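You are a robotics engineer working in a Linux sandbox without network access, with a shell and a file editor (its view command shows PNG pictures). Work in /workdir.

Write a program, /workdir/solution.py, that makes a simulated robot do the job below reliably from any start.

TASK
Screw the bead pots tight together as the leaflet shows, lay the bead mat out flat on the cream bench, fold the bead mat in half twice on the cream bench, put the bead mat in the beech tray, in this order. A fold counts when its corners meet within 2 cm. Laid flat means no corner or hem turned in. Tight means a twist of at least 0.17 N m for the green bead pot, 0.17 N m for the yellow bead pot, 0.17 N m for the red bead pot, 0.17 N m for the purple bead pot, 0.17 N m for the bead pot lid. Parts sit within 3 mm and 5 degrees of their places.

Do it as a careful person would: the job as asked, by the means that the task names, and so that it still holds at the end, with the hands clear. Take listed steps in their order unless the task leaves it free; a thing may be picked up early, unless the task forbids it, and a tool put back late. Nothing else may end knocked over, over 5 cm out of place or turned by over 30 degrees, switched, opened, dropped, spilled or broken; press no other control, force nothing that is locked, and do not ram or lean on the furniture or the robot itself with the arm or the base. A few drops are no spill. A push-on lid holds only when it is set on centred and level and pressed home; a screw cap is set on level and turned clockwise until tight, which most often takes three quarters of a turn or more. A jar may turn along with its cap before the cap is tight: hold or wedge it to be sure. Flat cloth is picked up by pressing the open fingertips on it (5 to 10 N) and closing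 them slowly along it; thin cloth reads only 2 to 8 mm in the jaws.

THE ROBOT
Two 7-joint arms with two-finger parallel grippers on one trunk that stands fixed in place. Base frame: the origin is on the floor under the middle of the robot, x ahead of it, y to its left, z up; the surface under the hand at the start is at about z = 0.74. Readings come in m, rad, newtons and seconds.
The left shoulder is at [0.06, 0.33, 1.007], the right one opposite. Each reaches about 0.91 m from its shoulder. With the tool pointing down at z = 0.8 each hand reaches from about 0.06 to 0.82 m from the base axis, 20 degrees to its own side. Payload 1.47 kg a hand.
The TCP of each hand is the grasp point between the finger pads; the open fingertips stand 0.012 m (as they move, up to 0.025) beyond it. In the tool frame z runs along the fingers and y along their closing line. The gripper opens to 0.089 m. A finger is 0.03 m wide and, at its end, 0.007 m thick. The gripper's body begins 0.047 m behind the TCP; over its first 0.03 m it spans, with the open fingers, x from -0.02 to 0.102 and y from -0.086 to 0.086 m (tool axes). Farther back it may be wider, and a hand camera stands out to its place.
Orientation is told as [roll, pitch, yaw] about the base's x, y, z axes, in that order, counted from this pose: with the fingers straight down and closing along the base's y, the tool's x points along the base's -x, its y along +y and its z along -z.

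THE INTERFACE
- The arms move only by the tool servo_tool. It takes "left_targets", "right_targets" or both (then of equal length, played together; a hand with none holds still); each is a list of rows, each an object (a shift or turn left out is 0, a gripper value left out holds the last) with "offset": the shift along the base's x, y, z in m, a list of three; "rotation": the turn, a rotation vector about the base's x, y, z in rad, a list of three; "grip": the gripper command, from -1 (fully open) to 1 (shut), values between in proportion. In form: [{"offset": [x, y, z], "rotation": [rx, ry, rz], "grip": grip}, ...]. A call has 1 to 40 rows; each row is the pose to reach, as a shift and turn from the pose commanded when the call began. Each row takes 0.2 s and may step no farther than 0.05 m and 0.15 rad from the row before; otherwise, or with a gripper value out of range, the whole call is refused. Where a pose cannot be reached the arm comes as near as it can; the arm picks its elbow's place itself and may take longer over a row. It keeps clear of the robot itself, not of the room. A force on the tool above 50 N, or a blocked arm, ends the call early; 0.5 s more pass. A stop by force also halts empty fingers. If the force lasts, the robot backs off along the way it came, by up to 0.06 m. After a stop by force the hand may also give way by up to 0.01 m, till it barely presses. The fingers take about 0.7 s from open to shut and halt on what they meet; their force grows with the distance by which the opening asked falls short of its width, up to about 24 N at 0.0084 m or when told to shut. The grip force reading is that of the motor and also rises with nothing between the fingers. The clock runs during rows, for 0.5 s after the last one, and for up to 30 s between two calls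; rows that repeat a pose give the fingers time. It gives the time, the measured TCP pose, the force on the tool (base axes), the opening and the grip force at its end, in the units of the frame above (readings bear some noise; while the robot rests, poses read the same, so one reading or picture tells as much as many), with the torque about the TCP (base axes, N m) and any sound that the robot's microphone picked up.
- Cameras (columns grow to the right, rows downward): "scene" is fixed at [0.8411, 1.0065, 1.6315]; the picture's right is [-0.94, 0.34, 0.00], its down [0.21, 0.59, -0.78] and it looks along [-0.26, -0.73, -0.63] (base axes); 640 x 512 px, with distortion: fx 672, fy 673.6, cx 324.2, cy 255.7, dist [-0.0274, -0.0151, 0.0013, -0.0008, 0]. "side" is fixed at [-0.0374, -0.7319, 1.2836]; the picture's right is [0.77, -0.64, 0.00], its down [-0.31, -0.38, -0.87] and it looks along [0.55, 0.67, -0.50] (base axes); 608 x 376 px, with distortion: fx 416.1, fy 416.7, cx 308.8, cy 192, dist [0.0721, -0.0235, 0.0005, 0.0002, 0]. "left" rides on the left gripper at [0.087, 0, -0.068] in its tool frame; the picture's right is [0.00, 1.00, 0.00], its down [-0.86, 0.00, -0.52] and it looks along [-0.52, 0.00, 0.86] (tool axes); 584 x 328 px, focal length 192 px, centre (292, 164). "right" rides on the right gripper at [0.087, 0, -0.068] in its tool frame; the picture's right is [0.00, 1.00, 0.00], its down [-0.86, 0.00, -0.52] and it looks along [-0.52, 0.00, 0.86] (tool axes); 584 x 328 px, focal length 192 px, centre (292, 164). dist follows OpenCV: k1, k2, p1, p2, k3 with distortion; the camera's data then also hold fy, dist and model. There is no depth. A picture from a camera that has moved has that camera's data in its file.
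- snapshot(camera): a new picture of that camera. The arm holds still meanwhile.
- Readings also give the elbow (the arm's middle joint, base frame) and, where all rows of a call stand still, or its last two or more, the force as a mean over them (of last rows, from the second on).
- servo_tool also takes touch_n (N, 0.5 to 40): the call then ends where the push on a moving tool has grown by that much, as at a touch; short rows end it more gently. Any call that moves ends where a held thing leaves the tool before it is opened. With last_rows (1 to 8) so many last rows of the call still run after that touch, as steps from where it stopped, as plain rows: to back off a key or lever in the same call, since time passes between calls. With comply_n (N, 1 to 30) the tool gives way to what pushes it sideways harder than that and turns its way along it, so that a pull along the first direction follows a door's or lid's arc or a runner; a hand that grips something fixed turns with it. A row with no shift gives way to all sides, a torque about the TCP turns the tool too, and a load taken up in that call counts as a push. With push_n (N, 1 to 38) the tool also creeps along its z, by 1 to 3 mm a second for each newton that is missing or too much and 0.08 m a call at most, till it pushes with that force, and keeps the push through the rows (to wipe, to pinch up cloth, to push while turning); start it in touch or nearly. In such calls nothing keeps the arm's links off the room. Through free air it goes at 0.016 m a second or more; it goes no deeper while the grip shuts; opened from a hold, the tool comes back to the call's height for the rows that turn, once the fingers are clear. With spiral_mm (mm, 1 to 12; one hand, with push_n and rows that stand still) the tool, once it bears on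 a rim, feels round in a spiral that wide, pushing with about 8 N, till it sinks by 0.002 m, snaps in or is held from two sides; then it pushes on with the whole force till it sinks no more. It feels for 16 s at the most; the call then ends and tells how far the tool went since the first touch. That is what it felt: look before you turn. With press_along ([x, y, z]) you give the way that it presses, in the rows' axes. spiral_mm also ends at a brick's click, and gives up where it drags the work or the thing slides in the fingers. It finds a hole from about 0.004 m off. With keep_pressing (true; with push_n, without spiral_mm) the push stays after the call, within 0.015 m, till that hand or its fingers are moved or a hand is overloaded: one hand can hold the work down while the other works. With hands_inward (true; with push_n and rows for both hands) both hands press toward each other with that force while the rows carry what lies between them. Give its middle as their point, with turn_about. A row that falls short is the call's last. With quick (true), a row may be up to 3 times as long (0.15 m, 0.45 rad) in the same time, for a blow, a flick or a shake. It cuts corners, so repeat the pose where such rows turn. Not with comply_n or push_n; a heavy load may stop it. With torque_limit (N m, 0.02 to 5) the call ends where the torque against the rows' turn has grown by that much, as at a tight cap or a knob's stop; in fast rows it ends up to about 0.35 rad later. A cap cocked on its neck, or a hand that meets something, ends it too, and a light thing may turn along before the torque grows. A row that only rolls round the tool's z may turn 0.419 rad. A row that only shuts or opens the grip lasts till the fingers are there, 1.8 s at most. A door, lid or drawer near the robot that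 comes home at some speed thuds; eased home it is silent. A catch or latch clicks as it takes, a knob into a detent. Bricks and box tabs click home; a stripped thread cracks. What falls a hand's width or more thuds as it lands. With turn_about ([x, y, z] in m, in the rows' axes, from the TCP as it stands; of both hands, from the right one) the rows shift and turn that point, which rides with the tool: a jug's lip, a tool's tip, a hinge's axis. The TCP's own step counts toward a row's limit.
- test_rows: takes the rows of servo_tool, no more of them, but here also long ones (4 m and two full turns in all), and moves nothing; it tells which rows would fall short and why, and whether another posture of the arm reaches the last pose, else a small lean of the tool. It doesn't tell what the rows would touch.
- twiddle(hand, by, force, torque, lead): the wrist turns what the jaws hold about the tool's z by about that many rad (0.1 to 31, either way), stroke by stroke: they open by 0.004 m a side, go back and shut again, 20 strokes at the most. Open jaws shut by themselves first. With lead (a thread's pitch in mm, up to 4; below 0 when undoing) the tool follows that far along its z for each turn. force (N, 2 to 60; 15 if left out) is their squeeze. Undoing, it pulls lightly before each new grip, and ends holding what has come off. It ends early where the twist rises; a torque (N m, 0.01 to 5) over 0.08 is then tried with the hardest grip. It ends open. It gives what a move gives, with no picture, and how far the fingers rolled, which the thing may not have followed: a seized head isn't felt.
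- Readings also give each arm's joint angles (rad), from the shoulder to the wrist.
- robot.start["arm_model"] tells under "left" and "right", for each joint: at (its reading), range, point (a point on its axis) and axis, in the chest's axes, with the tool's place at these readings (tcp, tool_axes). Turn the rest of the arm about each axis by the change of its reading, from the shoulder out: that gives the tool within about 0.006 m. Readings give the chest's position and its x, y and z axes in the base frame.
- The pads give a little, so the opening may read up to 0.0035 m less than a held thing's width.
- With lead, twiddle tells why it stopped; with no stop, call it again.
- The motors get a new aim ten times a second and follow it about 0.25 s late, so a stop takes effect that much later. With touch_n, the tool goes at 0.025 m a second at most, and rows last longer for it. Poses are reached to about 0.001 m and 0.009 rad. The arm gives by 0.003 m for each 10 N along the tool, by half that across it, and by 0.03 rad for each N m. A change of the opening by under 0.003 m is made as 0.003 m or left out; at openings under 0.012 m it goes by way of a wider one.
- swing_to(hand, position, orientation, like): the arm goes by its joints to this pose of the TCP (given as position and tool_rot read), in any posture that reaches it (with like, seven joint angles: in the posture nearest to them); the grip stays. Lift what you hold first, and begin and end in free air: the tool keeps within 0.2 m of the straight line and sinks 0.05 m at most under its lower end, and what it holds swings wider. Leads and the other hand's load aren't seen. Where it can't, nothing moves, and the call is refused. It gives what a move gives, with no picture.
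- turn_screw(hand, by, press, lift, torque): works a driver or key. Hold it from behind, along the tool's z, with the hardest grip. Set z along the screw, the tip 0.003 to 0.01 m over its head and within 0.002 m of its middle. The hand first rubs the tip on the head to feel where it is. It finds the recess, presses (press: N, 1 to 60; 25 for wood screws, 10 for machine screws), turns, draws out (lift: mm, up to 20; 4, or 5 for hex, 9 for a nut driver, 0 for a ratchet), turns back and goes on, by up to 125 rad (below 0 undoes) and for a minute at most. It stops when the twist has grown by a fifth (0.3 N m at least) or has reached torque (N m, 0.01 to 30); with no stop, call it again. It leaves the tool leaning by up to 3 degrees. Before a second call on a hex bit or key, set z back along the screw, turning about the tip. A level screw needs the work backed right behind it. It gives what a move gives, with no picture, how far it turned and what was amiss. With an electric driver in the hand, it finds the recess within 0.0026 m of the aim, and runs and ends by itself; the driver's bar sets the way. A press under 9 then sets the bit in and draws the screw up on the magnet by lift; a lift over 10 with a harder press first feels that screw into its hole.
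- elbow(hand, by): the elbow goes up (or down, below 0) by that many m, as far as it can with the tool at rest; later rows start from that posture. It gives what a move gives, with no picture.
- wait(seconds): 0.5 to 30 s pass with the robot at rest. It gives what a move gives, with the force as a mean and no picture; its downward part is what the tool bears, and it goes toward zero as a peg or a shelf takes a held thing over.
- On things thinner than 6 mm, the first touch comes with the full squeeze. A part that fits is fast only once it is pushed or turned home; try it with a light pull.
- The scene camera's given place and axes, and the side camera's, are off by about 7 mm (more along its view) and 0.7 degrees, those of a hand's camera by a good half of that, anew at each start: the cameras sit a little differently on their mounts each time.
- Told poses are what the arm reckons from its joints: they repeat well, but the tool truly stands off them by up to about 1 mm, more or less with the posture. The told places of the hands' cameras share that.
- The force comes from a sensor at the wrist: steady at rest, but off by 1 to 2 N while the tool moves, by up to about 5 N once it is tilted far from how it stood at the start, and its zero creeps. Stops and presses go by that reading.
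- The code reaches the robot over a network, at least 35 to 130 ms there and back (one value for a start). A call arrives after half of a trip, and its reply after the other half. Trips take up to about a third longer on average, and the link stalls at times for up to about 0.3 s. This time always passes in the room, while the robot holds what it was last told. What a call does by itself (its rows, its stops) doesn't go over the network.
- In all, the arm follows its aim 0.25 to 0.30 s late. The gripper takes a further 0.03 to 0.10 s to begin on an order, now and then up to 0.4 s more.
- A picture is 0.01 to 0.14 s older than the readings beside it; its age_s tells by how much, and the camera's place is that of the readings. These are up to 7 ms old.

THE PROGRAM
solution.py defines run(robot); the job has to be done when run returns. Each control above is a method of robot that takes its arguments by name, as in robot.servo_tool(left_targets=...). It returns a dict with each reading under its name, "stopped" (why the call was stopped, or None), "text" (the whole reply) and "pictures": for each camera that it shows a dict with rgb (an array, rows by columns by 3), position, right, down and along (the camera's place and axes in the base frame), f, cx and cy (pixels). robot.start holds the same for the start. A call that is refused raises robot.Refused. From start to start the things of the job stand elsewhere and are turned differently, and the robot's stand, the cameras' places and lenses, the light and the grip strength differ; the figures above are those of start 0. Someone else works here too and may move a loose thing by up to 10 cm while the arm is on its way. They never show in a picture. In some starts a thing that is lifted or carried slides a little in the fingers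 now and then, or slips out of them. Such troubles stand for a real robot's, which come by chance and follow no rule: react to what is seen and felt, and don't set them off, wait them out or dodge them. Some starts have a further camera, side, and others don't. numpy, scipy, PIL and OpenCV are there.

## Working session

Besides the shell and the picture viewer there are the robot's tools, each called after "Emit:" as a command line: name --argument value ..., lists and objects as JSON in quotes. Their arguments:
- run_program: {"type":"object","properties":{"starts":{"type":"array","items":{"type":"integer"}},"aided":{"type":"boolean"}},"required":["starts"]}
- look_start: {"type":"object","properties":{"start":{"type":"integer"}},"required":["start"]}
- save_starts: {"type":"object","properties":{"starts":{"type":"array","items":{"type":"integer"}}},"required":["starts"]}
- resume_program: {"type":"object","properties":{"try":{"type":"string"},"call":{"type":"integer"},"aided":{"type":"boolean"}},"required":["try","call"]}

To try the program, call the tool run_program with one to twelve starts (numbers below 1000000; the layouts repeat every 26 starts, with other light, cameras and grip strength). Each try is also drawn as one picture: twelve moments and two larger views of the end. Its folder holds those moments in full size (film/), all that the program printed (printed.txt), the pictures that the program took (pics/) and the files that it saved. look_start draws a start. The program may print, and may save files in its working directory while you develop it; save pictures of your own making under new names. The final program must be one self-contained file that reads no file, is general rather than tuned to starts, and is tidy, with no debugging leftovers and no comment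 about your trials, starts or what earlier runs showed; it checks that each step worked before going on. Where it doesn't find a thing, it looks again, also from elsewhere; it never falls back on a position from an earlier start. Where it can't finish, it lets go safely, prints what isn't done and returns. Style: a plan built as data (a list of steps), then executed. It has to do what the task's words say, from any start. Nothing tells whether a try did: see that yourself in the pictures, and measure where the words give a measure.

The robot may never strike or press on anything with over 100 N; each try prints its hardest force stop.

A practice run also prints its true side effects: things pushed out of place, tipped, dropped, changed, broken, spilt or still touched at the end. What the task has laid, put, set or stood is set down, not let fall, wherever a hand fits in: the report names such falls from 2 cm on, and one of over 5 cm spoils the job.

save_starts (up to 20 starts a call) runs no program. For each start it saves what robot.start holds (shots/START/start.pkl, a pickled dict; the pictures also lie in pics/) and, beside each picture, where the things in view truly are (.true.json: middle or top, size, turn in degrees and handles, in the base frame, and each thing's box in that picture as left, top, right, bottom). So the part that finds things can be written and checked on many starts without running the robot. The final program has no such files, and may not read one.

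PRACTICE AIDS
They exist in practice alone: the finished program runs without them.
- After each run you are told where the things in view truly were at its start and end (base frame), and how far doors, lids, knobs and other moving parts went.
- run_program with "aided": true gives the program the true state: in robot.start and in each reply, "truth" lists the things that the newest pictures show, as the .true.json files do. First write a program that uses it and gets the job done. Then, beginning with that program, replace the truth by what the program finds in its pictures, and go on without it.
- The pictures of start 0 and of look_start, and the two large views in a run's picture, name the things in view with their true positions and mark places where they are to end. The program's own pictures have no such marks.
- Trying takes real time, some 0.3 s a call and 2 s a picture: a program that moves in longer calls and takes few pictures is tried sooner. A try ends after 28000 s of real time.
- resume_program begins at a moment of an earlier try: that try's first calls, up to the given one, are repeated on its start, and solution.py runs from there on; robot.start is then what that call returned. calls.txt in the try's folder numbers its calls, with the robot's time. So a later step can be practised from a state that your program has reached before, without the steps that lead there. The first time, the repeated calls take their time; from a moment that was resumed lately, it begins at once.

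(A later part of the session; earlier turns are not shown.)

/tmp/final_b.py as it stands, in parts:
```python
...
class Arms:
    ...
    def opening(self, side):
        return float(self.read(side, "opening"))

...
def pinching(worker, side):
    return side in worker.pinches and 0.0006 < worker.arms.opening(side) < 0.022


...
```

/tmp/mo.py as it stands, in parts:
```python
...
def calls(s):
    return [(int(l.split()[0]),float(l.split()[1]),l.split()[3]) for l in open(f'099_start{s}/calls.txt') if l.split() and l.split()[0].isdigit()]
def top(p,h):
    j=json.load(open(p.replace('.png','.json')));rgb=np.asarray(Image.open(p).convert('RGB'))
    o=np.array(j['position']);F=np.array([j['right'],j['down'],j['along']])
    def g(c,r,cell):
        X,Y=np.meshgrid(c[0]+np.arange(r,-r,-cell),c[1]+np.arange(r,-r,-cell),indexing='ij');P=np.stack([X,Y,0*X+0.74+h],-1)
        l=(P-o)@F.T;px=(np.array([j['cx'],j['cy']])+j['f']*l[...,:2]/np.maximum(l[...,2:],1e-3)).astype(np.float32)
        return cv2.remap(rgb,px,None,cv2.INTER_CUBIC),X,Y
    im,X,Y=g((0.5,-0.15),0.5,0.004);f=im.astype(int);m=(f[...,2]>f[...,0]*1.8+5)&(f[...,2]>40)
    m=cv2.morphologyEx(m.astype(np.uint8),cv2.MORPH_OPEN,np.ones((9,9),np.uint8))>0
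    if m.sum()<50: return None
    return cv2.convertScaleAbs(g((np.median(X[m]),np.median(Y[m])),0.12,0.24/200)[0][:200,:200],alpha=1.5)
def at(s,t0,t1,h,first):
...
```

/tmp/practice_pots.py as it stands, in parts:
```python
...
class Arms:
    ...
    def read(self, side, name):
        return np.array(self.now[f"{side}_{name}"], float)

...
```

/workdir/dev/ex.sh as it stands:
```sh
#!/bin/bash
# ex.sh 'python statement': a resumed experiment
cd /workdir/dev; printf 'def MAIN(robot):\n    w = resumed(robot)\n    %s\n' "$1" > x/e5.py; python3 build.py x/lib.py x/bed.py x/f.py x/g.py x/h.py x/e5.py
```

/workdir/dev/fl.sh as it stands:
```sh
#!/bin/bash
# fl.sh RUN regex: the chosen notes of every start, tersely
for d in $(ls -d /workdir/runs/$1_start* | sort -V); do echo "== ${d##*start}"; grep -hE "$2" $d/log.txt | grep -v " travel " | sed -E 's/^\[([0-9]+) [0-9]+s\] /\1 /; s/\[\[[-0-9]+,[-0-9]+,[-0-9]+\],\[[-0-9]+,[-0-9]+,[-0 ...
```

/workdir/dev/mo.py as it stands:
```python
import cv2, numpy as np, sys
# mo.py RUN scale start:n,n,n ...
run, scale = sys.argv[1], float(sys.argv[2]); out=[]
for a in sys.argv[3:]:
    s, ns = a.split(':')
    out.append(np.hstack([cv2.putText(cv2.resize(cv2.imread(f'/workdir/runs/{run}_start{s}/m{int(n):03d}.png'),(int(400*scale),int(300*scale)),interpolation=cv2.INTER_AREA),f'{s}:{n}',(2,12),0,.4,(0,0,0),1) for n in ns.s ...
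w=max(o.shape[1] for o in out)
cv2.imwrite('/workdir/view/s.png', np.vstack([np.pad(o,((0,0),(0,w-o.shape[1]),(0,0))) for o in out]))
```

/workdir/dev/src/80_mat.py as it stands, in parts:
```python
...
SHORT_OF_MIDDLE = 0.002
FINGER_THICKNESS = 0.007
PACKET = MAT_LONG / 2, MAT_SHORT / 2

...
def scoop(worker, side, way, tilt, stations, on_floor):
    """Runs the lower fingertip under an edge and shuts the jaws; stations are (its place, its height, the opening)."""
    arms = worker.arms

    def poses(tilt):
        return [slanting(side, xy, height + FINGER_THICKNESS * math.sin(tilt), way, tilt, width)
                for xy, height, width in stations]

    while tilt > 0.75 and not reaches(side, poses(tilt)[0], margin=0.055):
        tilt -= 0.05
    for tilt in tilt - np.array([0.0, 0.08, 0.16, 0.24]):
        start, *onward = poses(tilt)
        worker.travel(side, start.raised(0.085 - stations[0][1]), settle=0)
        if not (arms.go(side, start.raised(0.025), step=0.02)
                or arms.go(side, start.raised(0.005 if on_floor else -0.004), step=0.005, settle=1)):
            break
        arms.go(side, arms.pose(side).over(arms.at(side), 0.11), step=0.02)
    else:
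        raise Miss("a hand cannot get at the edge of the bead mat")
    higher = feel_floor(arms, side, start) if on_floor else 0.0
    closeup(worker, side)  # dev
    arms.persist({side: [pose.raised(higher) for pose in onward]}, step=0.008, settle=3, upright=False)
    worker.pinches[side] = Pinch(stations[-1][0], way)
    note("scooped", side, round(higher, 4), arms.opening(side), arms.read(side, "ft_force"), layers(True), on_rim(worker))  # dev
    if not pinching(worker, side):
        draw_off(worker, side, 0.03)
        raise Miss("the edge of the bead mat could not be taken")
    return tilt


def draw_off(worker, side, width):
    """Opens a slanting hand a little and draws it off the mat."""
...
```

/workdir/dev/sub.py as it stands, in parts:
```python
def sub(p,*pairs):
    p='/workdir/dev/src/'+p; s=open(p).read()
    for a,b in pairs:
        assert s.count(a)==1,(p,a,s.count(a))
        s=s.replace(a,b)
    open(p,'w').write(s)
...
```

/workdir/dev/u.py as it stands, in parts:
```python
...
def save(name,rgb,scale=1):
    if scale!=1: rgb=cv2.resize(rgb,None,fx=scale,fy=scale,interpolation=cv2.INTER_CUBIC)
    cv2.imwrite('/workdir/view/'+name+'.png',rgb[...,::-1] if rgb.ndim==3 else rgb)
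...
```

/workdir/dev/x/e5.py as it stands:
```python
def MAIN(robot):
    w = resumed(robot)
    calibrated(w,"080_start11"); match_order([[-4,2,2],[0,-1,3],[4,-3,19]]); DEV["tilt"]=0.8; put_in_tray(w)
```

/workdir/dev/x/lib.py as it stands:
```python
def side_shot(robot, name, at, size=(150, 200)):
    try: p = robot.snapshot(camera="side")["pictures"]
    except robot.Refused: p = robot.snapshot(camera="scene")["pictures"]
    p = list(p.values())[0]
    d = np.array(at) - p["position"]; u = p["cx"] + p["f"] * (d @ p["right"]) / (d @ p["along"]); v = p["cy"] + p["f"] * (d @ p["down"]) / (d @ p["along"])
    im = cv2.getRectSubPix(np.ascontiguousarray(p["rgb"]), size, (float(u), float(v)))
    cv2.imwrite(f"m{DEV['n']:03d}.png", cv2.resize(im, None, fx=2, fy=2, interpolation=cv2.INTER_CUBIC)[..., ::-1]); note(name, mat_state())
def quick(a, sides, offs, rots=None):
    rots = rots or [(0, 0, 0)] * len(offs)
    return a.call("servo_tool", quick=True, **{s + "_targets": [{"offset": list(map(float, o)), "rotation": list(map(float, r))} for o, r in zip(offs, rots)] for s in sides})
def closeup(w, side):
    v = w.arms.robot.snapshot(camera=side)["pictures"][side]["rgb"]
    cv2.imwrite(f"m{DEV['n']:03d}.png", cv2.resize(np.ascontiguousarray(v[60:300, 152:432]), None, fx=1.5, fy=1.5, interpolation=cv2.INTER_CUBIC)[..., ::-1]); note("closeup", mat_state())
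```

Emit:
run_program --starts '[102]' --aided true

```text
start 102: the program ran to its end; ended at 184 s after 113 calls; force stops 0; side effects: none; picture: runs/101_start102/film.png
truly, at the start (base frame, m): blue bead pot middle [0.564, 0.201, 0.756], turned -75.0 degrees; green bead pot middle [0.606, -0.085, 0.756], turned 103.0 degrees; yellow bead pot middle [0.526, 0.016, 0.756], turned -61.0 degrees; red bead pot middle [0.48, -0.132, 0.756], turned 54.0 degrees; purple bead pot middle [0.641, -0.323, 0.756], turned -69.0 degrees; bead pot lid middle [0.654, 0.228, 0.747], turned -94.0 degrees; bead mat middle [0.369, 0.285, 0.76], its own corners [[0.369, 0.401, 0.741], [0.417, 0.296, 0.749], [0.377, 0.229, 0.78], [0.404, 0.34, 0.744]], 23% lying open; cream bench top [0.587, -0.04, 0.74], turned -90.0 degrees; beech tray top [0.432, -0.36, 0.745], turned -87.0 degrees; beech tray middle [0.432, -0.36, 0.752], turned -87.0 degrees; bead pot leaflet middle [0.781, -0.059, 0.873], turned -91.0 degrees
truly, at the end (base frame, m): blue bead pot middle [0.503, 0.159, 0.756], turned 141.0 degrees; green bead pot middle [0.503, 0.159, 0.782], turned -8.0 degrees; yellow bead pot middle [0.503, 0.159, 0.808], turned 119.0 degrees; red bead pot middle [0.48, -0.132, 0.756], turned 54.0 degrees; purple bead pot middle [0.641, -0.323, 0.756], turned -69.0 degrees; bead pot lid middle [0.654, 0.228, 0.747], turned -94.0 degrees; bead mat middle [0.369, 0.285, 0.76], its own corners [[0.369, 0.401, 0.741], [0.417, 0.296, 0.749], [0.377, 0.229, 0.78], [0.404, 0.34, 0.744]], 23% lying open; cream bench top [0.587, -0.04, 0.74], turned -90.0 degrees; beech tray top [0.432, -0.36, 0.745], turned -87.0 degrees; beech tray middle [0.432, -0.36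, 0.752], turned -87.0 degrees; bead pot leaflet middle [0.781, -0.059, 0.873], turned -91.0 degrees
0 s: find the things on the bench
10 s: stand the blue bead pot in the open
35 s: screw on the green bead pot
83 s: screw on the yellow bead pot
Stopped: practice stop. Not done: screw on the red bead pot; screw on the purple bead pot; screw on the bead pot lid; tighten the tower and stand it aside; lay the bead mat out flat; fold the bead mat once; fold the bead mat again; put the bead mat in the tray.
```

```bash
cp /tmp/final_c.py /workdir/solution.py
```

```text
(no output)
```

```bash
cd /workdir/runs; python3 - <<'EOF'
s=open('/tmp/mo.py').read()
s=s[:s.index('r0=[')].replace('0.12,0.24/200','0.21,0.42/200')
s+='''
ev=[(101,711,779),(104,614,676),(108,1170,1238),(110,1061,1126),(104,1059,1121),(109,542,608),(105,936,1000)]
r0=[at(s,a,a+8,0.002,True) for s,a,b in ev]; r1=[at(s,a+4,a+25,0.002,False) for s,a,b in ev]; r2=[at(s,b-8,b+0.6,0.002,True) for s,a,b in ev]
Image.fromarray(np.vstack([np.hstack(r) for r in (r0,r1,r2)])).save('/tmp/v.png')
for s,a,b in ev: print(s,' '.join(f"{t-a:.0f}{k[:2] if k!='servo_tool' else ''}" for n,t,k in calls(s) if a<=t<=b))
'''
exec(s)
EOF
```

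```text
101 3 6 7 7sn 7sn 9 10 10sn 14 20 21 23 25 26 29 36 37 40 45 46el 51 53 55 57 60 61 63 66 68
104 3 6 7 7sn 7sn 9 10 10sn 13 19 20 22 24 24 27 34 35 38 42 46 47 49 51 54 55 57 60 62 62sn 62sn
108 0 4 7 8 8sn 8sn 10 11 11sn 15 21 22 24 26 27 30 36 38 41 46 51 52 54 56 59 60 62 66 68 68sn 68sn
110 0 4 7 8 8sn 8sn 10 11 11sn 15 21 22 23 25 26 28 30 37 38 41 46 49 51 52 55 57 58 60 64 65 65sn 65sn
104 3 6 7 7sn 8sn 9 10 10sn 13 19 21 22 24 25 28 34 36 38 43 46 47 49 52 54 56 57 61 62 62sn
109 0 3 6 7 7sn 8sn 10 11 12sn 15 16el 22 24 25 27 28 31 37 38 41 45 46el 50 51 53 55 57 59 61 64
105 3 6 7 7sn 7sn 9 10 10sn 13 19 21 22 24 26 28 35 37 39 44 47 48 50 53 55 57 58 62
```

View /tmp/v.png

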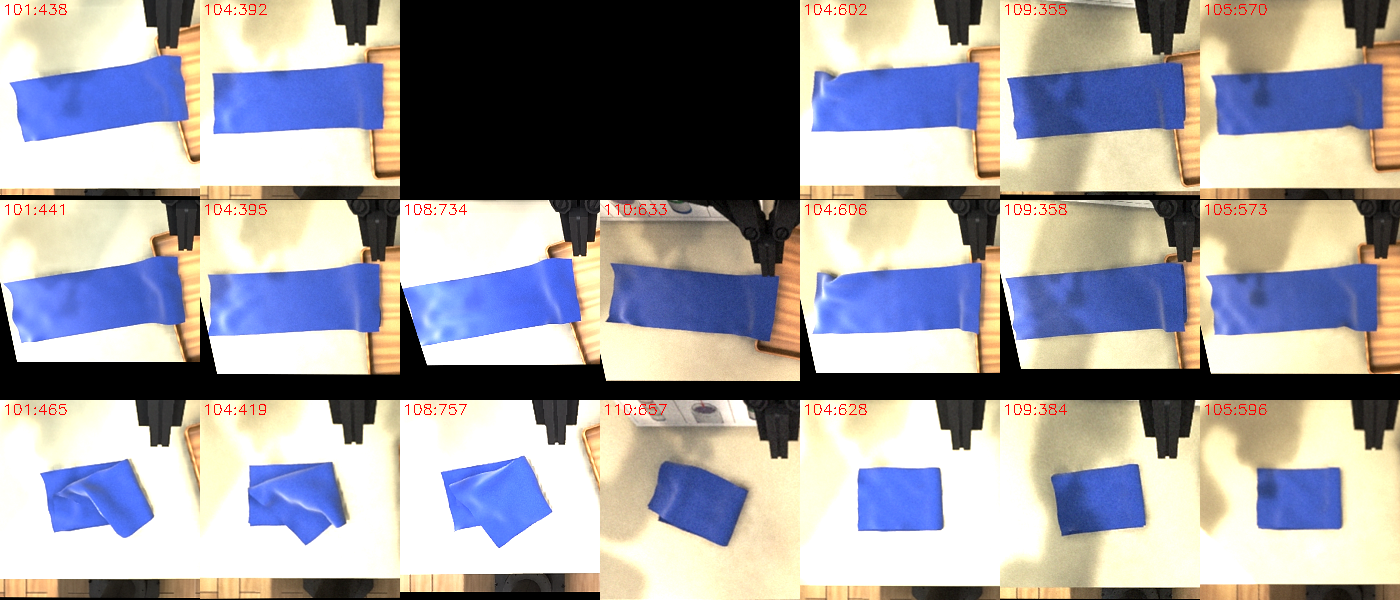

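View /workdir/runs/099_start103/film.png

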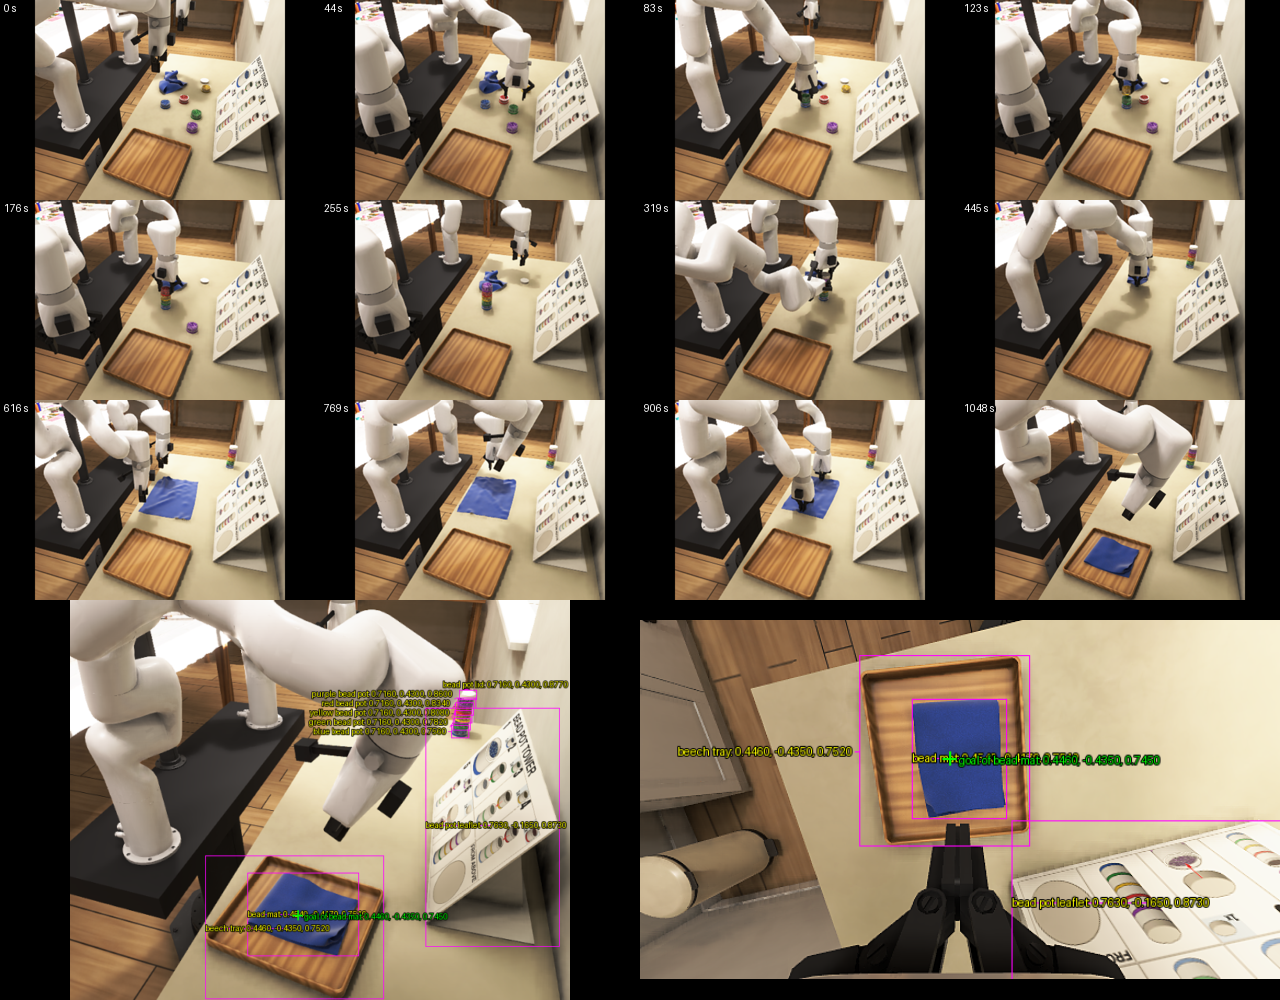

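```bash
cd /workdir/dev; cat > /tmp/e.py <<'EOF'
from sub import *
sub('80_mat.py',
 ('FINGER_THICKNESS = 0.007\n','FINGER_THICKNESS, TWO_LAYERS = 0.007, 0.0022\n'),
 ('''    if not pinching(worker, side):
        draw_off(worker, side, 0.03)''','''    if not pinching(worker, side) or worker.leniency * arms.opening(side) < TWO_LAYERS:
        draw_off(worker, side, 0.03)'''))
EOF
PYTHONPATH=. python3 /tmp/e.py; python3 build.py --final; python3 ck.py x; cd ..; python3 -m py_compile solution.py && python3 -c "import solution; print(solution.PATIENCE, solution.SETBACKS, len(solution.PLAN))"; grep -nE "DEV|\bsys\b|\bnote\(|# dev|open\(|truth|practice" solution.py; diff /tmp/final_b.py solution.py | grep '^>' | cut -c1-150; awk 'length>130' solution.py | wc -l; rm -rf __pycache__
```

```text
undefined set()
unused [] []
7000 14 12
> CLEAR_OUTLINE, FAINT_OUTLINE = 0.17, 0.115
>             self.call("elbow", hand=side, by=float(np.clip(0.28 - elbow[2], 0.02, 0.39)))
>     def outline_place(self, view, part, guess, reach=0.012, least=CLEAR_OUTLINE):
>         return xy if contrast > least and np.abs(xy - guess).max() < reach else None
>     def locate(self, side, part, close=False, least=CLEAR_OUTLINE):
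>         xy = self.outline_place(view, part, self.scene.places[part], 0.009, least) if close else None
>     def search(self, part, near=None):
>         """Looks round the bench till a part is seen; if it is near a place, it is sought only there."""
>         bench, views = self.scene.bench, []
>         grid = Grid(bench.low, bench.high, 0.003) if near is None else Grid.around(near, 0.13, 0.003)
>         if sure > 0.35:
>             self.moved(part, xy)
>         elif near is None:
> def line_up(worker, side, part, least):
>         xy = worker.locate(side, BLUE, close=True, least=least)
>     for attempt in range(8):
>         elif line_up(worker, side, part, FAINT_OUTLINE if attempt else CLEAR_OUTLINE) and turn_on(worker, side):
>             worker.search(BLUE, scene.places[BLUE])
> LAYING_MOVES, PATIENCE = 90, 7000
> EDGE_OVERHANG, FROM_CORNERS = 0.032, 0.072
> FINGER_THICKNESS, TWO_LAYERS = 0.007, 0.0022
>     if not pinching(worker, side) or worker.leniency * arms.opening(side) < TWO_LAYERS:
>     check_fold(worker, shape, PACKET, (0.012, 0.016, 0.012))
>                 worker.leniency += 0.04
1
```

```bash
cp /workdir/solution.py /tmp/final_d.py; cd /workdir/dev; ./ex.sh 'calibrated(w,"080_start11"); match_order([[-4,2,2],[0,-1,3],[4,-3,19]]); put_in_tray(w)'
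```

```text
(no output)
```

Emit:
resume_program --try "083_start11" --call 197 --aided true

```text
start 11: the program ran to its end; ended at 458 s after 45 calls; force stops 0; side effects: none; picture: runs/102_start11/film.png
truly, at the start (base frame, m): blue bead pot middle [0.634, -0.041, 0.756], turned 82.0 degrees; green bead pot middle [0.413, -0.046, 0.756], turned -60.0 degrees; yellow bead pot middle [0.555, 0.132, 0.756], turned -67.0 degrees; red bead pot middle [0.584, 0.042, 0.756], turned 88.0 degrees; purple bead pot middle [0.526, -0.113, 0.756], turned 71.0 degrees; bead pot lid middle [0.619, 0.237, 0.747], turned -8.0 degrees; bead mat middle [0.47, 0.307, 0.758], its own corners [[0.419, 0.42, 0.754], [0.502, 0.33, 0.75], [0.48, 0.265, 0.771], [0.494, 0.382, 0.741]], 26% lying open; cream bench top [0.587, -0.04, 0.74], turned -90.0 degrees; beech tray top [0.48, -0.381, 0.745], turned -86.0 degrees; beech tray middle [0.48, -0.381, 0.752], turned -86.0 degrees; bead pot leaflet middle [0.781, -0.04, 0.873], turned -90.0 degrees
truly, at the end (base frame, m): blue bead pot middle [0.533, -0.63, 0.756], turned 10.0 degrees; green bead pot middle [0.658, -0.626, 0.756], turned -45.0 degrees; yellow bead pot middle [0.694, 0.525, 0.756], turned -43.0 degrees; red bead pot middle [0.633, 0.526, 0.756], turned 93.0 degrees; purple bead pot middle [0.597, -0.626, 0.756], turned 70.0 degrees; bead pot lid middle [0.571, 0.527, 0.747], turned -51.0 degrees; bead mat middle [0.48, -0.365, 0.75], its own corners [[0.556, -0.292, 0.749], [0.557, -0.299, 0.75], [0.554, -0.302, 0.763], [0.553, -0.295, 0.747]], 26% lying open; cream bench top [0.587, -0.04, 0.74], turned -90.0 degrees; beech tray top [0.48, -0.382, 0.745], turned -86.0 degrees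; beech tray middle [0.48, -0.382, 0.752], turned -86.0 degrees; bead pot leaflet middle [0.781, -0.04, 0.873], turned -90.0 degrees
```

```bash
cp /tmp/final_d.py /workdir/solution.py; cd /workdir/dev; ./fl.sh 102 'folded\?|scooped|SETBACK|in tray|Error' 160; cd ..; grep -cE "DEV|practice|truth" solution.py; tail -12 solution.py
```

```text
== 11
9 folded? [4.9 7.8] -1 0.266 4.7 Q[[-4,2,2],[0,-1,3],[4,-3,19]] GAP 20
32 scooped right 0 0.0043 [ 0.8 -1.5 7.1] Q[[-4,2,5],[1,0,7],[14,-3,20]] rim -332/19 -330/14 -325/34 -329/21
43 in tray -0.0332
43 folded? [-0.6 5.5] 1 0.254 6 Q[[-3,3,2],[4,4,3],[7,1,16]] GAP 17
0
    abandon_mat(worker)


def run(robot):
    worker, undone = Worker(robot), list(PLAN)
    try:
        carry_out(worker, undone)
        print("The job is done.")
    except Trouble as trouble:
        print(f"Stopped: {trouble}. Not done: " + "; ".join(step.words for step in undone) + ".")
        with contextlib.suppress(Trouble):
            stand_clear(worker)
```

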